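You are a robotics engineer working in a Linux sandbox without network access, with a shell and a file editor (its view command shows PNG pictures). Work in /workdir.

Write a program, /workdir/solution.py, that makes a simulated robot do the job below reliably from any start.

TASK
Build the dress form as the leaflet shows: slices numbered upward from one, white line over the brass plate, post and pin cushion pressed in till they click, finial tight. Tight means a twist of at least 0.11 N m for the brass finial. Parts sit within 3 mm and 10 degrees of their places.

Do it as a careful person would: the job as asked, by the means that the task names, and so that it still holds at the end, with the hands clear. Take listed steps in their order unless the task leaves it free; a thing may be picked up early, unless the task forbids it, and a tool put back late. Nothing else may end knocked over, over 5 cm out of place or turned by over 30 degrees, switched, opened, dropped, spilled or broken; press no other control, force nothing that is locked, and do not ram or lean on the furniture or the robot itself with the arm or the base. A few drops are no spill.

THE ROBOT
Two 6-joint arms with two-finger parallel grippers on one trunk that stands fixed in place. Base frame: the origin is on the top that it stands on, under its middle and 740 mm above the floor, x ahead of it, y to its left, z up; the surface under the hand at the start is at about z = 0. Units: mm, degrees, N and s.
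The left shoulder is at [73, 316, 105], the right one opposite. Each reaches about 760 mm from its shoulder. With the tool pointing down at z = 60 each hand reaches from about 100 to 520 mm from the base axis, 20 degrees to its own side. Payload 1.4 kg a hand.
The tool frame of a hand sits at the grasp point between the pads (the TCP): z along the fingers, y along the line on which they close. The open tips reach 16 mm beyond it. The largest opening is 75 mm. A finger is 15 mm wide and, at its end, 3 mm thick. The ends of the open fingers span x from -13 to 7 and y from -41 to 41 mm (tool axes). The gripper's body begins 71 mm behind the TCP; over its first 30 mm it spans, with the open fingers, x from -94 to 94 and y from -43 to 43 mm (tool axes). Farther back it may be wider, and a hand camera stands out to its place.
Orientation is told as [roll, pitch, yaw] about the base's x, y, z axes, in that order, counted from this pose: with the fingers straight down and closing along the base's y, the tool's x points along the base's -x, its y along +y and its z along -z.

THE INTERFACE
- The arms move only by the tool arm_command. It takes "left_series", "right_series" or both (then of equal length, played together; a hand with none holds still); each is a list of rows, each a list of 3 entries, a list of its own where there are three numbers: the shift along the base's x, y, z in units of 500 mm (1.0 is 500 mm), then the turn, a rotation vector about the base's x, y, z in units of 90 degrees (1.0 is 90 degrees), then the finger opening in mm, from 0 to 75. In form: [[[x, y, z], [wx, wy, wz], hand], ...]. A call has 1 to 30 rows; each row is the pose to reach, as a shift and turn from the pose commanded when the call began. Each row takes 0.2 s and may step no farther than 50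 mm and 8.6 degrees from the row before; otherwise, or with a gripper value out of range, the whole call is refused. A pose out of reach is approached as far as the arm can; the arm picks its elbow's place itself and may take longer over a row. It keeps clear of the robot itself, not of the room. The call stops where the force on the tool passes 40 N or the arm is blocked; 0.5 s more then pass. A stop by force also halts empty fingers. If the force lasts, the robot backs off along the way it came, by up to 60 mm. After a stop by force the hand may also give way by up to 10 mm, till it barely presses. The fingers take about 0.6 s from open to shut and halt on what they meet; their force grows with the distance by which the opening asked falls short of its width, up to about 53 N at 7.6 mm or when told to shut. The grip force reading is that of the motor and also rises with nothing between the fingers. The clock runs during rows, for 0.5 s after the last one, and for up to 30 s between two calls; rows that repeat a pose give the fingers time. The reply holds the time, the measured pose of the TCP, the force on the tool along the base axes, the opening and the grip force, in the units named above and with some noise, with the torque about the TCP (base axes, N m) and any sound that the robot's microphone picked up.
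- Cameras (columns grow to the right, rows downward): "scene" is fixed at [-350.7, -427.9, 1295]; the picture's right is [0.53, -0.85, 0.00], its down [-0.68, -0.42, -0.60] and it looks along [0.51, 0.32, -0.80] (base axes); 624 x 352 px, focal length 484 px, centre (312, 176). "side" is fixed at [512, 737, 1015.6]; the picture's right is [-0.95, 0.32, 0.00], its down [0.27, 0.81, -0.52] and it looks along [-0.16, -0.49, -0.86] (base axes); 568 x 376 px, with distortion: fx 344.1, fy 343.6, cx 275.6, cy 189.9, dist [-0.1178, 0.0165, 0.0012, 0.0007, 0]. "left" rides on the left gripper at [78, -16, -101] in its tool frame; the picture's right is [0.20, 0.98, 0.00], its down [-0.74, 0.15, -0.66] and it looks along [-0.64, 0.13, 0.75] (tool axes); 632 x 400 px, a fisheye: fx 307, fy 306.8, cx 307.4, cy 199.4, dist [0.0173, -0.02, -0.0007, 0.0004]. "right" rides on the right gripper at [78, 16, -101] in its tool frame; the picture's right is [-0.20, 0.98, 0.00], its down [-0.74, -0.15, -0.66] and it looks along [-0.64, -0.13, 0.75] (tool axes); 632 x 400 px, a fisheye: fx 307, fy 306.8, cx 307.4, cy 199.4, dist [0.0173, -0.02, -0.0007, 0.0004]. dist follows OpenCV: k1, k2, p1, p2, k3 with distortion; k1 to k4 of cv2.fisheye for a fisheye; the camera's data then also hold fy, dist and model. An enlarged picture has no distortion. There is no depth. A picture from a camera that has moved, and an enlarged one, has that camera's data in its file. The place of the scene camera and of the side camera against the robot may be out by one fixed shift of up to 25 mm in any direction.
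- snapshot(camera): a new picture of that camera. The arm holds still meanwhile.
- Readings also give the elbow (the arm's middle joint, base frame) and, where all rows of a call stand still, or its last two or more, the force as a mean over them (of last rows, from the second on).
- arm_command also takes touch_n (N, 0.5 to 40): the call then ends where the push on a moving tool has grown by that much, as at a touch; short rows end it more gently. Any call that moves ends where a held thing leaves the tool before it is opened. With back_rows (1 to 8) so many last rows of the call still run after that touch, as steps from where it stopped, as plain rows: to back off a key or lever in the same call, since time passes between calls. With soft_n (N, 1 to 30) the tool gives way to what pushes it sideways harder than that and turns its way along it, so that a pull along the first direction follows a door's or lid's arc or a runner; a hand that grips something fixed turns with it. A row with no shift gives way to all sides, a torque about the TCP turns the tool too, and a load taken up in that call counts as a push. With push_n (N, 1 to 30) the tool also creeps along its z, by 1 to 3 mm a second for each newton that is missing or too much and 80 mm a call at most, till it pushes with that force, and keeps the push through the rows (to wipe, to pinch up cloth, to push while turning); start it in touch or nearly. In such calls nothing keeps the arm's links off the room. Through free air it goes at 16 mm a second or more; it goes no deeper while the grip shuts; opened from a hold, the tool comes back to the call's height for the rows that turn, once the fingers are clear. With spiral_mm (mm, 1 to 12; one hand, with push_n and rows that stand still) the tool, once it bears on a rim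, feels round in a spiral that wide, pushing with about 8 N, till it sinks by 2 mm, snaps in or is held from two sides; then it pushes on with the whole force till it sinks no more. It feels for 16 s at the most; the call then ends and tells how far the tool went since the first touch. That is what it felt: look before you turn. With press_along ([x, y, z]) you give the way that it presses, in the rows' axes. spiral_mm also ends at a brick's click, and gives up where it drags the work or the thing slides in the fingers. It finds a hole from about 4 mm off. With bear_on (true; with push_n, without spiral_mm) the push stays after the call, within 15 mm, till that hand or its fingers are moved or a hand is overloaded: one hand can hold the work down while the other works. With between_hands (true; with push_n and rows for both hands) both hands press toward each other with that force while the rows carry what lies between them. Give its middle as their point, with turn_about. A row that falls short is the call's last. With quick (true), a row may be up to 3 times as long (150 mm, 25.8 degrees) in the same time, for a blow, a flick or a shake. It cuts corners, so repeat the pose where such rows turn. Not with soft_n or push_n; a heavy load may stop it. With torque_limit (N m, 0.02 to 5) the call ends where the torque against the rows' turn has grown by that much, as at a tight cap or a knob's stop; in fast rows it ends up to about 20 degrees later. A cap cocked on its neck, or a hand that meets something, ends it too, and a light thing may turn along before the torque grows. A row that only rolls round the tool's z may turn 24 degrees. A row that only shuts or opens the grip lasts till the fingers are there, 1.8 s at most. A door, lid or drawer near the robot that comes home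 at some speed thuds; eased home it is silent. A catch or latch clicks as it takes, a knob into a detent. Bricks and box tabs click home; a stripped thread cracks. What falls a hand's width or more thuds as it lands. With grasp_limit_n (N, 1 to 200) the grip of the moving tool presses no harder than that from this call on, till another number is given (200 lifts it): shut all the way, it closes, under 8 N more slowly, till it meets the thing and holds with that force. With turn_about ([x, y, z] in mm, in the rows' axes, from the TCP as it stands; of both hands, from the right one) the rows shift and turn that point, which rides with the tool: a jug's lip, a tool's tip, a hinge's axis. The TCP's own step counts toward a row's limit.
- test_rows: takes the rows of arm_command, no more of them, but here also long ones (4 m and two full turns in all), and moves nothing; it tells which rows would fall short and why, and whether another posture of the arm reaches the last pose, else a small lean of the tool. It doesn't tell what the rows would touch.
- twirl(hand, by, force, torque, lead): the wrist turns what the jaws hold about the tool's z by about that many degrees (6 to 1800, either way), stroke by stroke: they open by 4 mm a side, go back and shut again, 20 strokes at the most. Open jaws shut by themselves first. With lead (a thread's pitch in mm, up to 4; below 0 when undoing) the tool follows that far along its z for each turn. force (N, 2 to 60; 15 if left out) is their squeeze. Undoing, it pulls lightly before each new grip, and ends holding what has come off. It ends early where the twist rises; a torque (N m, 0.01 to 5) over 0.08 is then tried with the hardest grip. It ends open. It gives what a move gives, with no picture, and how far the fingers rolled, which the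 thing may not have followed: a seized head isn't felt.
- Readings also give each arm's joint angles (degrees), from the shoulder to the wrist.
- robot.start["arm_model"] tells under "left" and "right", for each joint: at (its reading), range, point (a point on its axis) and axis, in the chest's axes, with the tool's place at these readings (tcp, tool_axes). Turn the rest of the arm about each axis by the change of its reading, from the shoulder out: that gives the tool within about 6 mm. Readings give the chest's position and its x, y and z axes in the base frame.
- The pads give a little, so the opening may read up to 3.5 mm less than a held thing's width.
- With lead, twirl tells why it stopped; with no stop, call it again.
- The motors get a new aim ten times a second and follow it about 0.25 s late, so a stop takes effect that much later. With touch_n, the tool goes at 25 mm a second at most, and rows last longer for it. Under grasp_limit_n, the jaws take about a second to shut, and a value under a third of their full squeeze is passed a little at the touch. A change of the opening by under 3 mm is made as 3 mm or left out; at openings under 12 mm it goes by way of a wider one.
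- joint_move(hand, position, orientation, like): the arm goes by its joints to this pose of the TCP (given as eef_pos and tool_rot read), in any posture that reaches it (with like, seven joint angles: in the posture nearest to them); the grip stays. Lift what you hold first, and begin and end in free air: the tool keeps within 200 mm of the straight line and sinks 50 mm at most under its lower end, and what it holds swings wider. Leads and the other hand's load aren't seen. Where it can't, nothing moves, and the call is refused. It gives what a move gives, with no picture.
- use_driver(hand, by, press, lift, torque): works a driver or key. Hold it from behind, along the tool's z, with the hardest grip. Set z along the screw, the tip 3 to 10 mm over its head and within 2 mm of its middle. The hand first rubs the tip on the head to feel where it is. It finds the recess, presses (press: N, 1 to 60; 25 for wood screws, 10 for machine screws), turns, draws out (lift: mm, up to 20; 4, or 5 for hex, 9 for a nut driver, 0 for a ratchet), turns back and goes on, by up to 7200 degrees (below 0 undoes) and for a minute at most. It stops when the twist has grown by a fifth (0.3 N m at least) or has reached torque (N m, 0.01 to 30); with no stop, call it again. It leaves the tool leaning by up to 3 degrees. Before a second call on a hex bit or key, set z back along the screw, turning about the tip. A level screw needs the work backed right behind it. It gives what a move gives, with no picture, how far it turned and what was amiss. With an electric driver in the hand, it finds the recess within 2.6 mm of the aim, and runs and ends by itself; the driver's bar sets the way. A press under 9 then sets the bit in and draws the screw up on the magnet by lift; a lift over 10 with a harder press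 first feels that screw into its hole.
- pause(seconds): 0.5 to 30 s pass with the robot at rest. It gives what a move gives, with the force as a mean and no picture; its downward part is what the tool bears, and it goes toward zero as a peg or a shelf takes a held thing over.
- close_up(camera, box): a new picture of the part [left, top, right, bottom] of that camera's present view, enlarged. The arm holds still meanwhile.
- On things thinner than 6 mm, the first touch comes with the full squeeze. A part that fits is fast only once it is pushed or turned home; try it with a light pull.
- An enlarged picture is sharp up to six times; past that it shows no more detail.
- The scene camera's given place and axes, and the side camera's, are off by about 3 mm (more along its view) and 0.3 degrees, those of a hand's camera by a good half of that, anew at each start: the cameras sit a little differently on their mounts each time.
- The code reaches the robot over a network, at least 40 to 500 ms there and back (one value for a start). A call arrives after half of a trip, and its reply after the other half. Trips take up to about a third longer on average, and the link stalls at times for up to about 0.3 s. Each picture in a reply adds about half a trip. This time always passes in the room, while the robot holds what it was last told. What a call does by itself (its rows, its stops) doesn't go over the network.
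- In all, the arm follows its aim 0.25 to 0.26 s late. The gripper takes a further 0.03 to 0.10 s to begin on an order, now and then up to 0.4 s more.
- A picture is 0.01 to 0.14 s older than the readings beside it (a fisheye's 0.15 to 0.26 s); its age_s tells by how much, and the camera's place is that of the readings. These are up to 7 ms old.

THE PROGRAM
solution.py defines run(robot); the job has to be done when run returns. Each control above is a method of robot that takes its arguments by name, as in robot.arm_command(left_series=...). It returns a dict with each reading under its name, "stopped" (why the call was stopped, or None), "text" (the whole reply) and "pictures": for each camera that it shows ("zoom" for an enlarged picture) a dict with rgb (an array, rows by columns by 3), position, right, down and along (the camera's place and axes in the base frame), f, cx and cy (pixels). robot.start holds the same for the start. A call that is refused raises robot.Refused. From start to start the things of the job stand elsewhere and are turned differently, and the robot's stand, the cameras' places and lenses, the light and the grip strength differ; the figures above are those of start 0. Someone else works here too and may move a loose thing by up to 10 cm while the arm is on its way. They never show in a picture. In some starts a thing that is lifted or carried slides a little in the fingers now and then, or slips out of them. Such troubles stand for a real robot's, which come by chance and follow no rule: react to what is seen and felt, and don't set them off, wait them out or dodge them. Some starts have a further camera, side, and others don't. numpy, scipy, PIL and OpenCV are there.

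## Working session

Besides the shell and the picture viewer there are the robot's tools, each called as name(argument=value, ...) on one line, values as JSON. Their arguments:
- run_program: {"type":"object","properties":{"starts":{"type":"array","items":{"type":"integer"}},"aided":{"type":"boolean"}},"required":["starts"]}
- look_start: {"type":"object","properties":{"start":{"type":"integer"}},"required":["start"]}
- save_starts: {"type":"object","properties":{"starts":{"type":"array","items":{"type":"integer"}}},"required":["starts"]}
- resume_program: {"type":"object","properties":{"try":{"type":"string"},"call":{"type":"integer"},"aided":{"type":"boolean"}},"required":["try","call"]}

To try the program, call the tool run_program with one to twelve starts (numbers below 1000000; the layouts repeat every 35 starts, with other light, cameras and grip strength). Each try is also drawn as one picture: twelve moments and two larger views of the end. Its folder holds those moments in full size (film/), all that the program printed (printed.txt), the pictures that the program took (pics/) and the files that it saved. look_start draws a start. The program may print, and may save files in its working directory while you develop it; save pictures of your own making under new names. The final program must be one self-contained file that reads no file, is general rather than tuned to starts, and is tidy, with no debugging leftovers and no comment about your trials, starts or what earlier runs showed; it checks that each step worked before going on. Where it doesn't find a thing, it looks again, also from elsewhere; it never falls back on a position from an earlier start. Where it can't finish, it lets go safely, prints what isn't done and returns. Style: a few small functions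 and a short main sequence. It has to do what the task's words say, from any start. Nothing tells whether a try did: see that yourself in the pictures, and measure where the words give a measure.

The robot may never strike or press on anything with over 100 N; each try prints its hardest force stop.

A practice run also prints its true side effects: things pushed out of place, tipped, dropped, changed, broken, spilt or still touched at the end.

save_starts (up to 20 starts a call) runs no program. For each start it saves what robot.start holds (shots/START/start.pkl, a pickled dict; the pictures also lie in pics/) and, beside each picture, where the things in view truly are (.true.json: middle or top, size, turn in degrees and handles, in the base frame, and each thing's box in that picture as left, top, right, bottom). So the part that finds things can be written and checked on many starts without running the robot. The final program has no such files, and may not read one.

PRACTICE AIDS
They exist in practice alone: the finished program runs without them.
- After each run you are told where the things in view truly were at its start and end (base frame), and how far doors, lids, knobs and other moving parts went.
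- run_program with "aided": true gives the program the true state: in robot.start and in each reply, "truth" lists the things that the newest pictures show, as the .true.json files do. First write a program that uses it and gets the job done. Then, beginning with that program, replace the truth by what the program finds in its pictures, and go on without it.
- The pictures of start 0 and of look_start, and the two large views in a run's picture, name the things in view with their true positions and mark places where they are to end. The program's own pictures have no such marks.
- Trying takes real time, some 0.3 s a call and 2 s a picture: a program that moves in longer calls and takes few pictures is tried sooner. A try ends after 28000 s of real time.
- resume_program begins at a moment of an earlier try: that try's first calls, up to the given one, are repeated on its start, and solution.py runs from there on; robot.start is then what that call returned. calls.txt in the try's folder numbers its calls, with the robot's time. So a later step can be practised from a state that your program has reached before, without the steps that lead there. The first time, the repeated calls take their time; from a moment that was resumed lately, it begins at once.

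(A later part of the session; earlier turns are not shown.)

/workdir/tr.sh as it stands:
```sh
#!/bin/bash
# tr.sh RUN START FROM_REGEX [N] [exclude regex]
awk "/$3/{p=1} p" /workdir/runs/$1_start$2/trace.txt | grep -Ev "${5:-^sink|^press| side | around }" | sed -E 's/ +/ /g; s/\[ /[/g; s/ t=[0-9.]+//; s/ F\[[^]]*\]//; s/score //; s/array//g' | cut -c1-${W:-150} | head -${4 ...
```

run_program(starts=[20,21,22,23,24,25,26,27,28,29])

```text
start 20: the program ran to its end; ended at 3722 s after 1474 calls; force stops 0; side effects: none; picture: runs/044_start20/film.png
truly, at the start (base frame, mm): brass collar middle [84.0, 492.0, 5.0], turned -169.0 degrees; turned stem middle [270.0, 168.0, 23.0], turned 119.0 degrees; blue body slice middle [240.0, 265.0, 15.0], turned 178.0 degrees; pink body slice middle [304.0, 594.0, 15.0], turned -19.0 degrees; yellow body slice middle [367.0, 282.0, 15.0], turned 0.0 degrees; green body slice middle [367.0, 696.0, 15.0], turned 0.0 degrees; blue body slice middle [336.0, 911.0, 7.0], turned 121.0 degrees; pink body slice middle [385.0, 25.0, 12.0], turned 98.0 degrees; yellow body slice middle [206.0, 395.0, 7.0], turned 135.0 degrees; green body slice middle [367.0, 795.0, 15.0], turned 180.0 degrees; blue body slice middle [367.0, 180.0, 15.0], turned 0.0 degrees; pink body slice middle [262.0, 698.0, 15.0], turned 180.0 degrees; yellow body slice middle [262.0, 90.0, 15.0], turned -180.0 degrees; green body slice middle [163.0, 487.0, 7.0], turned 26.0 degrees; linen neck middle [503.0, 145.0, 17.0], turned 32.0 degrees; neck ring middle [480.0, 505.0, 4.0], turned -95.0 degrees
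truly, at the end (base frame, mm): brass collar middle [333.0, 428.0, 36.0], turned -159.0 degrees; turned stem middle [333.0, 428.0, 56.0], turned -144.0 degrees; blue body slice middle [335.0, 427.0, 77.0], turned -141.0 degrees; pink body slice middle [335.0, 426.0, 90.0], turned -141.0 degrees; yellow body slice middle [334.0, 426.0, 103.0], turned -141.0 degrees; green body slice middle [334.0, 427.0, 116.0], turned -141.0 degrees; blue body slice middle [333.0, 428.0, 129.0], turned -144.0 degrees; pink body slice middle [333.0, 429.0, 142.0], turned -141.0 degrees; yellow body slice middle [332.0, 430.0, 155.0], turned -141.0 degrees; green body slice middle [330.0, 432.0, 168.0], turned -142.0 degrees; blue body slice middle [331.0, 431.0, 180.0], turned -142.0 degrees; pink body slice middle [331.0, 431.0, 193.0], turned -143.0 degrees; yellow body slice middle [333.0, 428.0, 206.0], turned -141.0 degrees; green body slice middle [334.0, 427.0, 219.0], turned -138.0 degrees; linen neck middle [333.0, 428.0, 235.0], turned 147.0 degrees; neck ring middle [335.0, 429.0, 252.0], turned -13.0 degrees
Trying again: the post sits badly in the fingers
Trying again: the slice 5 cannot be grasped the right way
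Trying again: the neck ring is not in its place
Giving up, as the neck ring is nowhere to be seen. Not mounted: neck ring, finial

start 21: the program ran to its end; ended at 2272 s after 1381 calls; force stops 0; side effects: none; picture: runs/044_start21/film.png
truly, at the start (base frame, mm): brass collar middle [256.0, 546.0, 10.0], turned 4.0 degrees; turned stem middle [220.0, 74.0, 15.0], turned 118.0 degrees; blue body slice middle [593.0, -186.0, 7.0], turned -30.0 degrees; pink body slice middle [213.0, 283.0, 15.0], turned -16.0 degrees; yellow body slice middle [455.0, -14.0, 15.0], turned -6.0 degrees; green body slice middle [367.0, 396.0, 15.0], turned 0.0 degrees; blue body slice middle [262.0, 489.0, 15.0], turned 0.0 degrees; pink body slice middle [219.0, -103.0, 15.0], turned 56.0 degrees; yellow body slice middle [127.0, 106.0, 7.0], turned 69.0 degrees; green body slice middle [367.0, 495.0, 15.0], turned -180.0 degrees; blue body slice middle [367.0, -120.0, 15.0], turned 0.0 degrees; pink body slice middle [190.0, 404.0, 11.0], turned -103.0 degrees; yellow body slice middle [262.0, -210.0, 15.0], turned -180.0 degrees; green body slice middle [461.0, 149.0, 7.0], turned -120.0 degrees; linen neck middle [352.0, -40.0, 17.0], turned 0.0 degrees; neck ring middle [415.0, 273.0, 12.0], turned 133.0 degrees
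truly, at the end (base frame, mm): brass collar middle [332.0, 148.0, 36.0], turned -114.0 degrees; turned stem middle [332.0, 148.0, 56.0], turned 150.0 degrees; blue body slice middle [332.0, 150.0, 77.0], turned -42.0 degrees; pink body slice middle [332.0, 150.0, 90.0], turned -42.0 degrees; yellow body slice middle [332.0, 150.0, 103.0], turned -42.0 degrees; green body slice middle [332.0, 149.0, 116.0], turned -42.0 degrees; blue body slice middle [331.0, 148.0, 129.0], turned -41.0 degrees; pink body slice middle [330.0, 147.0, 142.0], turned -42.0 degrees; yellow body slice middle [330.0, 147.0, 155.0], turned -42.0 degrees; green body slice middle [328.0, 144.0, 168.0], turned -42.0 degrees; blue body slice middle [328.0, 145.0, 180.0], turned -42.0 degrees; pink body slice middle [329.0, 146.0, 193.0], turned -42.0 degrees; yellow body slice middle [331.0, 148.0, 206.0], turned -42.0 degrees; green body slice middle [332.0, 149.0, 219.0], turned -42.0 degrees; linen neck middle [331.0, 148.0, 235.0], turned -21.0 degrees; neck ring middle [331.0, 148.0, 248.0], turned 126.0 degrees
Trying again: the fingers missed the slice 4
Trying again: the slice 4 is not where it was
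Trying again: the slice 11 slipped out of the fingers
The dress form is built.

start 22: the program ran to its end; ended at 2168 s after 1329 calls; force stops 0; side effects: none; picture: runs/044_start22/film.png
truly, at the start (base frame, mm): brass collar middle [465.0, 139.0, 5.0], turned 137.0 degrees; turned stem middle [602.0, -197.0, 15.0], turned -131.0 degrees; blue body slice middle [261.0, -90.0, 15.0], turned 169.0 degrees; pink body slice middle [184.0, 289.0, 11.0], turned 46.0 degrees; yellow body slice middle [379.0, 1.0, 15.0], turned 165.0 degrees; green body slice middle [367.0, 396.0, 15.0], turned 0.0 degrees; blue body slice middle [262.0, 490.0, 15.0], turned 0.0 degrees; pink body slice middle [173.0, -10.0, 7.0], turned -166.0 degrees; yellow body slice middle [137.0, 88.0, 7.0], turned 4.0 degrees; green body slice middle [367.0, 495.0, 15.0], turned -180.0 degrees; blue body slice middle [367.0, -120.0, 15.0], turned 0.0 degrees; pink body slice middle [379.0, 611.0, 7.0], turned 105.0 degrees; yellow body slice middle [262.0, -210.0, 15.0], turned -180.0 degrees; green body slice middle [218.0, 581.0, 7.0], turned -130.0 degrees; linen neck middle [511.0, -128.0, 17.0], turned 139.0 degrees; neck ring middle [284.0, 418.0, 12.0], turned 136.0 degrees
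truly, at the end (base frame, mm): brass collar middle [330.0, 140.0, 36.0], turned 157.0 degrees; turned stem middle [330.0, 140.0, 56.0], turned -2.0 degrees; blue body slice middle [331.0, 142.0, 77.0], turned -40.0 degrees; pink body slice middle [331.0, 142.0, 90.0], turned -39.0 degrees; yellow body slice middle [331.0, 142.0, 103.0], turned -40.0 degrees; green body slice middle [331.0, 141.0, 116.0], turned -40.0 degrees; blue body slice middle [329.0, 140.0, 129.0], turned -38.0 degrees; pink body slice middle [329.0, 139.0, 142.0], turned -39.0 degrees; yellow body slice middle [329.0, 139.0, 155.0], turned -40.0 degrees; green body slice middle [327.0, 136.0, 168.0], turned -39.0 degrees; blue body slice middle [327.0, 137.0, 180.0], turned -39.0 degrees; pink body slice middle [328.0, 137.0, 193.0], turned -39.0 degrees; yellow body slice middle [330.0, 140.0, 206.0], turned -39.0 degrees; green body slice middle [330.0, 141.0, 219.0], turned -39.0 degrees; linen neck middle [330.0, 140.0, 235.0], turned 154.0 degrees; neck ring middle [330.0, 140.0, 248.0], turned 154.0 degrees
The dress form is built.

start 23: the program ran to its end; ended at 3033 s after 1606 calls; force stops 0; side effects: none; picture: runs/044_start23/film.png
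truly, at the start (base frame, mm): brass collar middle [377.0, 429.0, 5.0], turned 101.0 degrees; turned stem middle [669.0, -371.0, 15.0], turned 97.0 degrees; blue body slice middle [190.0, 4.0, 7.0], turned -178.0 degrees; pink body slice middle [216.0, 414.0, 7.0], turned 99.0 degrees; yellow body slice middle [180.0, -114.0, 7.0], turned -20.0 degrees; green body slice middle [367.0, 196.0, 15.0], turned 0.0 degrees; blue body slice middle [262.0, 290.0, 15.0], turned 0.0 degrees; pink body slice middle [399.0, -449.0, 15.0], turned -161.0 degrees; yellow body slice middle [376.0, -229.0, 15.0], turned 150.0 degrees; green body slice middle [367.0, 295.0, 15.0], turned 180.0 degrees; blue body slice middle [367.0, -320.0, 15.0], turned 0.0 degrees; pink body slice middle [347.0, 72.0, 15.0], turned -160.0 degrees; yellow body slice middle [262.0, -410.0, 15.0], turned -180.0 degrees; green body slice middle [440.0, -98.0, 7.0], turned -92.0 degrees; linen neck middle [535.0, -352.0, 9.0], turned -29.0 degrees; neck ring middle [248.0, 116.0, 12.0], turned -155.0 degrees
truly, at the end (base frame, mm): brass collar middle [324.0, -46.0, 36.0], turned 28.0 degrees; turned stem middle [324.0, -47.0, 56.0], turned 129.0 degrees; blue body slice middle [326.0, -48.0, 77.0], turned -137.0 degrees; pink body slice middle [326.0, -48.0, 90.0], turned -137.0 degrees; yellow body slice middle [325.0, -48.0, 103.0], turned -137.0 degrees; green body slice middle [325.0, -47.0, 116.0], turned -137.0 degrees; blue body slice middle [324.0, -46.0, 129.0], turned -141.0 degrees; pink body slice middle [323.0, -46.0, 142.0], turned -138.0 degrees; yellow body slice middle [323.0, -45.0, 155.0], turned -137.0 degrees; green body slice middle [321.0, -43.0, 168.0], turned -137.0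 degrees; blue body slice middle [321.0, -43.0, 180.0], turned -139.0 degrees; pink body slice middle [322.0, -44.0, 193.0], turned -138.0 degrees; yellow body slice middle [324.0, -46.0, 206.0], turned -138.0 degrees; green body slice middle [325.0, -47.0, 219.0], turned -138.0 degrees; linen neck middle [324.0, -46.0, 235.0], turned 25.0 degrees; neck ring middle [324.0, -46.0, 248.0], turned 138.0 degrees
Trying again: the pin cushion is not where it was
Trying again: the post slipped out of the fingers
Trying again: the post is not where it was
Trying again: the slice 11 slipped out of the fingers
The dress form is built.

start 24: the program ran to its end; ended at 2680 s after 1625 calls; force stops 1, the hardest at 40 N; side effects: none; picture: runs/044_start24/film.png
truly, at the start (base frame, mm): brass collar middle [441.0, 733.0, 13.0], turned -156.0 degrees; turned stem middle [429.0, 364.0, 17.0], turned 131.0 degrees; blue body slice middle [497.0, 29.0, 12.0], turned 22.0 degrees; pink body slice middle [94.0, 521.0, 7.0], turned 144.0 degrees; yellow body slice middle [184.0, 390.0, 7.0], turned 80.0 degrees; green body slice middle [367.0, 696.0, 15.0], turned 0.0 degrees; blue body slice middle [262.0, 790.0, 15.0], turned 0.0 degrees; pink body slice middle [259.0, 199.0, 15.0], turned 40.0 degrees; yellow body slice middle [355.0, 300.0, 15.0], turned 117.0 degrees; green body slice middle [367.0, 795.0, 15.0], turned 180.0 degrees; blue body slice middle [367.0, 180.0, 15.0], turned 0.0 degrees; pink body slice middle [185.0, 703.0, 11.0], turned -159.0 degrees; yellow body slice middle [262.0, 90.0, 15.0], turned -180.0 degrees; green body slice middle [367.0, 601.0, 15.0], turned 0.0 degrees; linen neck middle [328.0, 31.0, 14.0],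 turned 39.0 degrees; neck ring middle [226.0, 504.0, 4.0], turned -177.0 degrees
truly, at the end (base frame, mm): brass collar middle [329.0, 430.0, 36.0], turned 138.0 degrees; turned stem middle [330.0, 430.0, 56.0], turned 40.0 degrees; blue body slice middle [331.0, 428.0, 77.0], turned -144.0 degrees; pink body slice middle [331.0, 428.0, 90.0], turned -144.0 degrees; yellow body slice middle [331.0, 428.0, 103.0], turned -143.0 degrees; green body slice middle [331.0, 429.0, 116.0], turned -145.0 degrees; blue body slice middle [330.0, 430.0, 129.0], turned -144.0 degrees; pink body slice middle [329.0, 431.0, 142.0], turned -143.0 degrees; yellow body slice middle [329.0, 431.0, 155.0], turned -144.0 degrees; green body slice middle [327.0, 434.0, 168.0], turned -143.0 degrees; blue body slice middle [328.0, 433.0, 180.0], turned -143.0 degrees; pink body slice middle [328.0, 432.0, 193.0], turned -143.0 degrees; yellow body slice middle [330.0, 430.0, 206.0], turned -143.0 degrees; green body slice middle [331.0, 429.0, 219.0], turned -143.0 degrees; linen neck middle [330.0, 429.0, 235.0], turned 167.0 degrees; neck ring middle [330.0, 429.0, 248.0], turned 144.0 degrees
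Trying again: the pin cushion does not go into its place
Trying again: the pin cushion does not go into its place
Trying again: the fingers missed the slice 2
Trying again: the slice 2 is not where it was
Trying again: the slice 2 slipped out of the fingers
Trying again: the slice 11 slipped out of the fingers
The dress form is built.

start 25: the program ran to its end; ended at 3359 s after 685 calls; force stops 0; side effects: none; picture: runs/044_start25/film.png
truly, at the start (base frame, mm): brass collar middle [458.0, 488.0, 5.0], turned 78.0 degrees; turned stem middle [181.0, 250.0, 17.0], turned 98.0 degrees; blue body slice middle [505.0, 12.0, 11.0], turned -125.0 degrees; pink body slice middle [195.0, 781.0, 11.0], turned 87.0 degrees; yellow body slice middle [149.0, 433.0, 7.0], turned 6.0 degrees; green body slice middle [367.0, 696.0, 15.0], turned 0.0 degrees; blue body slice middle [241.0, 929.0, 7.0], turned 134.0 degrees; pink body slice middle [349.0, 64.0, 15.0], turned -90.0 degrees; yellow body slice middle [482.0, 390.0, 7.0], turned 84.0 degrees; green body slice middle [367.0, 795.0, 15.0], turned 180.0 degrees; blue body slice middle [367.0, 180.0, 15.0], turned 0.0 degrees; pink body slice middle [113.0, 570.0, 7.0], turned -83.0 degrees; yellow body slice middle [262.0, 90.0, 15.0], turned -180.0 degrees; green body slice middle [213.0, 668.0, 15.0], turned -28.0 degrees; linen neck middle [293.0, 246.0, 17.0], turned 109.0 degrees; neck ring middle [292.0, 757.0, 12.0], turned -154.0 degrees
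truly, at the end (base frame, mm): brass collar middle [458.0, 488.0, 5.0], turned 78.0 degrees; turned stem middle [181.0, 250.0, 17.0], turned 98.0 degrees; blue body slice middle [505.0, 12.0, 11.0], turned -125.0 degrees; pink body slice middle [195.0, 781.0, 11.0], turned 87.0 degrees; yellow body slice middle [149.0, 433.0, 7.0], turned 6.0 degrees; green body slice middle [367.0, 696.0, 15.0], turned 0.0 degrees; blue body slice middle [241.0, 929.0, 7.0], turned 134.0 degrees; pink body slice middle [349.0, 64.0, 15.0], turned -90.0 degrees; yellow body slice middle [482.0, 390.0, 7.0], turned 84.0 degrees; green body slice middle [367.0, 795.0, 15.0], turned 180.0 degrees; blue body slice middle [367.0, 180.0, 15.0], turned 0.0 degrees; pink body slice middle [113.0, 570.0, 7.0], turned -83.0 degrees; yellow body slice middle [262.0, 90.0, 15.0], turned -180.0 degrees; green body slice middle [213.0, 667.0, 15.0], turned -28.0 degrees; linen neck middle [293.0, 246.0, 17.0], turned 109.0 degrees; neck ring middle [292.0, 757.0, 12.0], turned -154.0 degrees
Trying again: the pin cushion is not where it was
Trying again: the pin cushion is not where it was
Trying again: the pin cushion is not where it was
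Trying again: no way to grasp the pin cushion
Trying again: no free way for the left arm
Trying again: no free way for the left arm
Trying again: no free way for the left arm
Giving up, as it went wrong 7 times. Not mounted: pin cushion, post, collar, stem, slice 1, slice 2, slice 3, slice 4, slice 5, slice 6, slice 7, slice 8, slice 9, slice 10, slice 11, slice 12, neck, neck ring, finial

start 26: the program ran to its end; ended at 1998 s after 1204 calls; force stops 0; side effects: none; picture: runs/044_start26/film.png
truly, at the start (base frame, mm): brass collar middle [573.0, 419.0, 5.0], turned -75.0 degrees; turned stem middle [575.0, -130.0, 15.0], turned 79.0 degrees; blue body slice middle [262.0, -113.0, 15.0], turned 0.0 degrees; pink body slice middle [200.0, 323.0, 12.0], turned 91.0 degrees; yellow body slice middle [405.0, -7.0, 15.0], turned -71.0 degrees; green body slice middle [367.0, 396.0, 15.0], turned 0.0 degrees; blue body slice middle [262.0, 490.0, 15.0], turned 0.0 degrees; pink body slice middle [201.0, -7.0, 12.0], turned 101.0 degrees; yellow body slice middle [452.0, 109.0, 7.0], turned 157.0 degrees; green body slice middle [367.0, 495.0, 15.0], turned 180.0 degrees; blue body slice middle [367.0, -120.0, 15.0], turned 0.0 degrees; pink body slice middle [197.0, 192.0, 7.0], turned 23.0 degrees; yellow body slice middle [262.0, -210.0, 15.0], turned 180.0 degrees; green body slice middle [375.0, 277.0, 15.0], turned -86.0 degrees; linen neck middle [344.0, -292.0, 9.0], turned 14.0 degrees; neck ring middle [453.0, 464.0, 12.0], turned -162.0 degrees
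truly, at the end (base frame, mm): brass collar middle [350.0, 149.0, 36.0], turned -147.0 degrees; turned stem middle [349.0, 150.0, 56.0], turned 123.0 degrees; blue body slice middle [351.0, 151.0, 77.0], turned -58.0 degrees; pink body slice middle [351.0, 151.0, 90.0], turned -57.0 degrees; yellow body slice middle [351.0, 151.0, 103.0], turned -57.0 degrees; green body slice middle [350.0, 151.0, 116.0], turned -58.0 degrees; blue body slice middle [349.0, 150.0, 129.0], turned -56.0 degrees; pink body slice middle [348.0, 149.0, 142.0], turned -59.0 degrees; yellow body slice middle [348.0, 149.0, 155.0], turned -57.0 degrees; green body slice middle [345.0, 147.0, 168.0], turned -58.0 degrees; blue body slice middle [346.0, 148.0, 180.0], turned -58.0 degrees; pink body slice middle [347.0, 148.0, 193.0], turned -58.0 degrees; yellow body slice middle [350.0, 150.0, 206.0], turned -58.0 degrees; green body slice middle [350.0, 150.0, 219.0], turned -58.0 degrees; linen neck middle [350.0, 150.0, 235.0], turned 65.0 degrees; neck ring middle [350.0, 150.0, 248.0], turned -173.0 degrees
The dress form is built.

start 27: the program ran to its end; ended at 2352 s after 1304 calls; force stops 0; side effects: none; picture: runs/044_start27/film.png
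truly, at the start (base frame, mm): brass collar middle [236.0, 756.0, 5.0], turned -86.0 degrees; turned stem middle [223.0, 282.0, 15.0], turned -69.0 degrees; blue body slice middle [438.0, 175.0, 15.0], turned 132.0 degrees; pink body slice middle [203.0, 378.0, 7.0], turned 112.0 degrees; yellow body slice middle [311.0, 196.0, 15.0], turned 21.0 degrees; green body slice middle [367.0, 596.0, 15.0], turned 0.0 degrees; blue body slice middle [262.0, 690.0, 15.0], turned 0.0 degrees; pink body slice middle [639.0, -16.0, 7.0], turned 113.0 degrees; yellow body slice middle [203.0, 180.0, 13.0], turned -47.0 degrees; green body slice middle [367.0, 695.0, 15.0], turned 180.0 degrees; blue body slice middle [367.0, 80.0, 15.0], turned 0.0 degrees; pink body slice middle [213.0, 500.0, 15.0], turned -101.0 degrees; yellow body slice middle [262.0, -10.0, 15.0], turned 180.0 degrees; green body slice middle [459.0, 325.0, 7.0], turned -170.0 degrees; linen neck middle [349.0, -4.0, 17.0], turned 88.0 degrees; neck ring middle [328.0, 767.0, 4.0], turned 111.0 degrees
truly, at the end (base frame, mm): brass collar middle [344.0, 316.0, 36.0], turned 169.0 degrees; turned stem middle [344.0, 316.0, 56.0], turned -122.0 degrees; blue body slice middle [344.0, 314.0, 77.0], turned -168.0 degrees; pink body slice middle [344.0, 314.0, 90.0], turned -165.0 degrees; yellow body slice middle [344.0, 314.0, 103.0], turned -166.0 degrees; green body slice middle [344.0, 315.0, 116.0], turned -166.0 degrees; blue body slice middle [343.0, 317.0, 129.0], turned -164.0 degrees; pink body slice middle [343.0, 317.0, 142.0], turned -165.0 degrees; yellow body slice middle [343.0, 318.0, 155.0], turned -165.0 degrees; green body slice middle [343.0, 321.0, 168.0], turned -166.0 degrees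; blue body slice middle [343.0, 320.0, 180.0], turned -166.0 degrees; pink body slice middle [343.0, 319.0, 193.0], turned -166.0 degrees; yellow body slice middle [344.0, 316.0, 206.0], turned -166.0 degrees; green body slice middle [344.0, 315.0, 219.0], turned -165.0 degrees; linen neck middle [344.0, 316.0, 235.0], turned 84.0 degrees; neck ring middle [344.0, 316.0, 248.0], turned 7.0 degrees
Trying again: the slice 12 is not where it was
Trying again: the slice 12 slipped out of the fingers
Trying again: the slice 9 slipped out of the fingers
The dress form is built.

start 28: the program ran to its end; ended at 2175 s after 1244 calls; force stops 0; side effects: none; picture: runs/044_start28/film.png
truly, at the start (base frame, mm): brass collar middle [622.0, 402.0, 5.0], turned 139.0 degrees; turned stem middle [403.0, -33.0, 23.0], turned 129.0 degrees; blue body slice middle [243.0, -106.0, 15.0], turned -101.0 degrees; pink body slice middle [87.0, 466.0, 7.0], turned -175.0 degrees; yellow body slice middle [177.0, 103.0, 7.0], turned 88.0 degrees; green body slice middle [367.0, 396.0, 15.0], turned 0.0 degrees; blue body slice middle [251.0, 606.0, 7.0], turned 141.0 degrees; pink body slice middle [626.0, -235.0, 7.0], turned 123.0 degrees; yellow body slice middle [236.0, 3.0, 15.0], turned -160.0 degrees; green body slice middle [367.0, 495.0, 15.0], turned 180.0 degrees; blue body slice middle [367.0, -120.0, 15.0], turned 0.0 degrees; pink body slice middle [246.0, 374.0, 15.0], turned 46.0 degrees; yellow body slice middle [262.0, -210.0, 15.0], turned -180.0 degrees; green body slice middle [464.0, 97.0, 7.0], turned 64.0 degrees; linen neck middle [464.0, -64.0, 17.0], turned 157.0 degrees; neck ring middle [442.0, 180.0, 4.0], turned 27.0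 degrees
truly, at the end (base frame, mm): turned stem middle [337.0, 151.0, 56.0], turned 166.0 degrees; blue body slice middle [339.0, 152.0, 77.0], turned -46.0 degrees; pink body slice middle [339.0, 152.0, 90.0], turned -47.0 degrees; yellow body slice middle [339.0, 152.0, 103.0], turned -46.0 degrees; green body slice middle [338.0, 151.0, 116.0], turned -46.0 degrees; blue body slice middle [337.0, 150.0, 129.0], turned -46.0 degrees; pink body slice middle [336.0, 150.0, 142.0], turned -46.0 degrees; yellow body slice middle [336.0, 149.0, 155.0], turned -46.0 degrees; green body slice middle [334.0, 147.0, 168.0], turned -46.0 degrees; blue body slice middle [334.0, 148.0, 180.0], turned -46.0 degrees; pink body slice middle [335.0, 148.0, 193.0], turned -46.0 degrees; yellow body slice middle [337.0, 151.0, 206.0], turned -46.0 degrees; green body slice middle [338.0, 151.0, 219.0], turned -46.0 degrees; linen neck middle [337.0, 151.0, 235.0], turned -150.0 degrees; neck ring middle [337.0, 151.0, 248.0], turned -148.0 degrees; square post middle [337.0, 151.0, 137.0], turned -46.0 degrees
The dress form is built.

start 29: the program ran to its end; ended at 4145 s after 1708 calls; force stops 0; side effects: none; picture: runs/044_start29/film.png
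truly, at the start (base frame, mm): brass collar middle [457.0, 232.0, 5.0], turned 131.0 degrees; turned stem middle [478.0, 32.0, 23.0], turned -97.0 degrees; blue body slice middle [379.0, -125.0, 15.0], turned 176.0 degrees; pink body slice middle [214.0, 399.0, 15.0], turned 143.0 degrees; yellow body slice middle [367.0, 82.0, 15.0], turned 0.0 degrees; green body slice middle [367.0, 496.0, 15.0], turned 0.0 degrees; blue body slice middle [262.0, 590.0, 15.0], turned 0.0 degrees; pink body slice middle [494.0, -171.0, 12.0], turned -87.0 degrees; yellow body slice middle [93.0, 125.0, 7.0], turned -60.0 degrees; green body slice middle [367.0, 595.0, 15.0], turned 180.0 degrees; blue body slice middle [367.0, -20.0, 15.0], turned 0.0 degrees; pink body slice middle [342.0, 409.0, 15.0], turned -30.0 degrees; yellow body slice middle [262.0, -110.0, 15.0], turned -180.0 degrees; green body slice middle [198.0, 279.0, 7.0], turned -104.0 degrees; linen neck middle [457.0, 168.0, 9.0], turned 101.0 degrees; neck ring middle [519.0, 513.0, 10.0], turned 109.0 degrees
truly, at the end (base frame, mm): brass collar middle [343.0, 247.0, 36.0], turned -170.0 degrees; turned stem middle [343.0, 247.0, 56.0], turned -85.0 degrees; blue body slice middle [344.0, 249.0, 77.0], turned -32.0 degrees; pink body slice middle [344.0, 249.0, 90.0], turned -32.0 degrees; yellow body slice middle [344.0, 249.0, 103.0], turned -32.0 degrees; green body slice middle [343.0, 248.0, 116.0], turned -32.0 degrees; blue body slice middle [342.0, 246.0, 129.0], turned -31.0 degrees; pink body slice middle [342.0, 246.0, 142.0], turned -31.0 degrees; yellow body slice middle [342.0, 245.0, 155.0], turned -31.0 degrees; green body slice middle [340.0, 242.0, 168.0], turned -32.0 degrees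; blue body slice middle [341.0, 243.0, 180.0], turned -32.0 degrees; pink body slice middle [341.0, 244.0, 193.0], turned -32.0 degrees; yellow body slice middle [343.0, 247.0, 206.0], turned -32.0 degrees; green body slice middle [343.0, 247.0, 219.0], turned -32.0 degrees; linen neck middle [343.0, 247.0, 235.0], turned 25.0 degrees; neck ring middle [343.0, 247.0, 248.0], turned 97.0 degrees
Trying again: the slice 5 slipped out of the fingers
Trying again: the slice 11 slipped out of the fingers
Trying again: the fingers missed the slice 12
Trying again: the neck ring is not where it was
Trying again: no place for the left camera
The dress form is built.
```

```bash
cd /workdir; W=200 ./tr.sh 044 20 "mount.*neck ring" 50 "^zzz"
```

```text
== mount {'part': 'neck ring', 'cpu': 786}
fetch left [296.4 412.9 303.2] gap 40.0 part=neck ring cost=[1.3 0. ] tilt=50.0
#319 look neck ring 0.83 at [470.6 499. 1.2] lean 1 moved [1.4 -1. 1.4] [-0.8 -0.1 0. ]
at left [464.9 504. 18.2] gap 44.2 off=[-0.2 -0.4 -0.9]
gripped left [464.3 503.6 16.5] gap 31.0 want=32.0
#320 held neck ring 0.73 at [451.2 515.1 52.5] lean 1 moved [-0.1 0.1 -0.7] [0.1 0.3 -0. ]
#321 held neck ring 0.54 at [324.4 425.1 285.3] lean 1 moved [-0.2 -0.1 -0.3] [-0.7 1. 0. ]
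#322 held neck ring 0.52 at [322.1 423.4 269.4] lean 0 moved [-0. -0.1 -0.2] [-0.2 0. 0. ]
#323 side post 0.37 at [319.9 426.1 10.1] lean 0 moved [-4. 1. 3.2] [-0. -0. -0.]
#324 side neck ring 0.56 at [321.9 423.5 271.1] lean 0 moved [-0.3 0.1 1.7] [-0. -0. 0.]
#325 align neck ring 0.52 at [321.9 423.3 269.4] lean 0 moved [-0.2 -0.1 0. ] [-0.1 -0.1 0. ] | post [323.6 424.9 7.1] 0.50
error left [315.1 420.3 285.8] gap 31.0 error=[-2.1 0.9 -0.7] turn=[-0.2 0.1 -0.2]
#326 held neck ring 0.50 at [323.4 424.7 270.3] lean 0 moved [-0. -0. 0.1] [0. 0.1 0. ]
#327 side post 0.38 at [320.7 428.4 9.8] lean 0 moved [-2.9 2.5 2.7] [-0. -0. -0.]
#328 side neck ring 0.56 at [323.5 424.7 271.8] lean 0 moved [0.1 -0. 1.5] [-0. -0. 0.]
#329 align neck ring 0.50 at [323. 424.6 270.3] lean 0 moved [-0.4 -0.2 0. ] [-0. -0. 0.] | post [323.4 425.7 7.3] 0.51
error left [316.7 421.7 286.6] gap 31.0 error=[-1.2 -0.1 0. ] turn=[0.2 0.1 -0.1]
sink left [316.3 422. 286.1] gap 31.0 depth=-4.6 lead=3.0 off=[-0.7 -0.8] turn=[0.4 -0.4 -0.1]
sink left [317.2 422.8 282.5] gap 31.0 depth=-1.0 lead=2.9 off=[0.1 -0. ] turn=[0.4 -0.4 -0.1]
sink left [317.6 423.5 278.7] gap 31.0 depth=2.8 lead=2.6 off=[0.6 0.6] turn=[0.4 -0.4 -0.1]
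sink left [316.9 421.7 276. ] gap 31.0 depth=5.5 lead=3.4 off=[-0.1 -1.1] turn=[0.4 -0.4 -0.1]
sink left [316.1 422.6 273.7] gap 31.0 depth=7.8 lead=4.6 off=[-1. -0.2] turn=[0.4 -0.4 -0.1]
sink left [317. 422.4 270.7] gap 31.0 depth=10.8 lead=4.3 off=[-0.1 -0.4] turn=[0.4 -0.4 -0.2]
sink left [316.9 421.6 268.3] gap 31.0 depth=13.3 lead=1.1 off=[-0.1 -1.2] turn=[0.5 -0.6 -0.2]
sink left [316.7 421.6 268. ] gap 31.0 depth=13.5 lead=4.3 off=[-0.4 -1.3] turn=[0.7 -1.1 -0.2]
sink left [316.4 422.7 267.6] gap 31.0 depth=14.0 lead=7.4 off=[-0.7 -0.1] turn=[0.9 -1.6 -0.1]
sink left [316.2 421.9 267.3] gap 31.0 depth=14.2 lead=10.6 off=[-0.8 -0.9] turn=[1.2 -2.2 -0.2]
sink left [316. 422.3 266.8] gap 31.0 depth=14.7 lead=13.6 off=[-1. -0.5] turn=[1.4 -2.9 -0.2]
wiggle left [316.9 423.2 262.2] gap 29.4 
down left [317.9 422.7 262.4] gap 29.4 depth=19.2 want=19.0 off=[0.8 -0.1]
#330 seat neck ring 0.24 at [323. 425.8 242.8] lean 0 moved [-0.4 0.1 -0.5] [-0.1 -0. -0. ]
#331 seat neck ring 0.31 at [323.6 426.1 249.2] lean 13 moved [0.2 0.4 -1.3] [-0.1 13.4 0. ]
FAILED the neck ring is not in its place {}
#332 base base 0.72 at [322. 423.9 8.6] lean 0 moved [-1.4 -1.8 1.4] [-0. -0. -0.3]
#333 seat neck ring 0.21 at [321.8 424. 243.1] lean 0 moved [-0.1 -0. -1.5] [0. -0.1 -0. ]
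#334 seat neck ring 0.34 at [321.5 423.8 247.4] lean 20 moved [-0.4 -0.2 -4.5] [-13.1 14.7 -0.2]
#335 around base 0.00
#336 around base 0.00
#337 around base 0.00
#338 around base 0.00
found [323. 426. 0.] {}
#339 around base 0.00
#340 around base 0.00
#341 around base 0.00
#342 around base 0.00
found [320. 336. 0.] {}
#343 around base 0.00
#344 around base 0.00
#345 around base 0.00
#346 around base 0.00
```

```bash
cd /workdir && W=900 ./tr.sh 044 25 "stock" 1;  W=170 ./tr.sh 044 25 "locate_all" 70
```

```text
stock 326.63386486777665 {'post': (0.43, ([514., 684., 24.]), 90), 'slice 11': (0.77, ([265., 86., 15.]), 0), 'slice 6': (0.72, ([352., 58., 16.]), 4), 'slice 1': (0.71, ([502., 3., 13.]), 4), 'slice 4': (0.69, ([386., 688., 14.]), 2), 'slice 10': (0.68, ([132., 569., 6.]), 1), 'slice 7': (0.66, ([492., 381., 6.]), 1), 'slice 8': (0.63, ([388., 783., 15.]), 1), 'slice 12': (0.59, ([230., 664., 15.]), 1), 'slice 5': (0.59, ([265., 925., 6.]), 1), 'slice 3': (0.53, ([161., 430., 7.]), 1), 'slice 9': (0.43, ([373., 178., 15.]), 2), 'pin cushion': (np.float64(0.55), ([479., 878., 13.]), 2), 'neck': (np.float64(0.53), ([300., 241., 17.]), 1), 'stem': (np.float64(0.49), ([189., 248., 18.]), 72), 'neck ring': (np.float64(0.42), ([312., 752., 11.]), 1), 'finial': (np.float64(0.48), ([471., 85., 23.]), 1)}
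== locate_all {'part': (), 'cpu': 155}
found [338. 433. 0.] {'base': (0.54, ([338., 434., 11.])), 'collar': (np.float64(0.43), ([471., 478., 4.]))}
found [216. 729. 0.] {'slice 2': (0.93, ([216., 778., 14.]))}
#8 ends post 0.61 at [517.9 812.7 26.5] lean 90 moved [0.1 -0.6 1.3] [-0.3 -0.2 -0.3]
tip [45. 10.] {}
== checkpoint call 94 cpu=225 before after locate_all ()
== clear_way {'part': (), 'cpu': 225}
== checkpoint call 95 cpu=228 before after clear_way ()
== turn_base {'part': (), 'cpu': 228}
#9 base base 0.66 at [338.5 433.5 10.1] lean 0 moved [0.7 -0.2 -0.5] [0. -0. -0.1]
#10 base base 0.70 at [348.5 416.4 10.1] lean 0 moved [0.3 -1.5 0. ] [0. -0. -0.1]
== checkpoint call 111 cpu=230 before after turn_base ()
== mount {'part': 'pin cushion', 'cpu': 230}
restage left [342.9 426.9 88.7] gap 49.8 part=pin cushion nips to=[-0. -140. 8.] tilt=61.0 askew=-50.0
#11 look pin cushion 0.78 at [477.9 881.6 2.6] lean 0 moved [-1.4 3. 2.4] [-0.9 1.4 0. ]
hooked left [475.5 883. 36. ] gap 0.0 off=[1.9 3.6 10. ]
dragged left [473.8 739.9 38.8] gap 0.0 off=[0.1 -139.5 12.8]
found [478. 784. 0.] {'pin cushion': (np.float64(0.61), ([501., 864., 14.]))}
restage left [412.8 639.4 165.4] gap 74.6 part=pin cushion nips to=[-47.9 -131.6 8. ] tilt=61.0 askew=-50.0
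#16 look pin cushion 0.76 at [498.7 865.2 1.9] lean 0 moved [-2.1 1.3 1.4] [-0.6 0.4 -0. ]
hooked left [498. 868.5 37.4] gap 0.0 off=[4. 4.6 11.8]
dragged left [449.1 732. 37.4] gap 0.0 off=[-44.8 -131.9 11.8]
found [465. 773. 0.] {'pin cushion': (np.float64(0.52), ([522., 851., 14.]))}
restage left [400.8 627.9 166.8] gap 74.9 part=pin cushion nips to=[-64.3 -76.6 8. ] tilt=64.3 askew=-50.0
#21 look pin cushion 0.43 at [518.7 851.7 2.1] lean 1 moved [-4. 1. 1.9] [-0.5 0.2 -0. ]
FAILED the pin cushion is not where it was {}
#22 base base 0.69 at [349. 416.2 9.8] lean 0 moved [0.5 -0.2 -0.3] [-0. -0. 0.]
found [522. 851. 0.] {'pin cushion': (np.float64(0.56), ([524., 852., 14.]))}
restage left [245.1 806.7 126.6] gap 74.9 part=pin cushion nips to=[-64.3 -76.6 8. ] tilt=62.7 askew=-50.0
#27 look pin cushion 0.40 at [521.5 851.3 1.3] lean 1 moved [-2.8 -0.8 0.9] [-0.1 0.4 -0. ]
FAILED the pin cushion is not where it was {}
#28 base base 0.69 at [349.1 415.9 9.6] lean 0 moved [0.2 -0.4 -0.2] [0. -0. 0.1]
found [524. 852. 0.] {'pin cushion': (np.float64(0.57), ([525., 852., 14.]))}
restage left [245.7 808. 125. ] gap 74.9 part=pin cushion nips to=[-64.3 -76.6 8. ] tilt=62.7 askew=-50.0
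#33 look pin cushion 0.39 at [520. 854.7 2. ] lean 1 moved [-4.7 2.5 1.6] [0. 0.4 0. ]
FAILED the pin cushion is not where it was {}
#34 base base 0.66 at [349.4 415.8 9.3] lean 0 moved [0.2 -0. -0.2] [0. -0. 0.1]
found [525. 852. 0.] {'pin cushion': (np.float64(0.56), ([522., 850., 14.]))}
FAILED no way to grasp the pin cushion {}
#39 base base 0.68 at [349.1 416.1 9.7] lean 0 moved [-0.3 0.2 0.4] [0. -0. -0.1]
found [522. 850. 0.] {}
found [522. 850. 0.] {}
found [501. 835. 0.] {}
found [544. 933. 0.] {}
found [544. 733. 0.] {}
found [448. 831. 0.] {}
found [344. 933. 0.] {}
found [511. 586. 0.] {}
found [344. 733. 0.] {}
found [544. 533. 0.] {}
found [472. 388. 0.] {}
found [498. 374. 0.] {}
found [344. 533. 0.] {}
found [144. 933. 0.] {}
found [144. 733. 0.] {}
found [424. 808. 0.] {}
found [144. 533. 0.] {}
found [544. 333. 0.] {}
found [344. 333. 0.] {}
found [493. 400. 0.] {}
!! short 391 ["left hand out of reach, approached as far as the arm can: row 16 (row 16: the arm would meet the robot's body; short by 5.0 mm and 2.0 degrees)"]
!! short 393 ["left hand out of reach, approached as far as the arm can: row 1 (row 1: the arm would meet the robot's body; short by 4.0 mm and 0.0 degrees)"]
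FAILED no free way for the left arm {}
#121 base base 0.68 at [349.2 416. 9.8] lean 0 moved [0.1 -0.1 0.1] [0. -0. 0.2]
found [144. -67. 0.] {}
found [219. 68. 0.] {}
found [273. 89. 0.] {}
found [219. 35. 0.] {}
found [337. 51. 0.] {}
found [144. 133. 0.] {}
```

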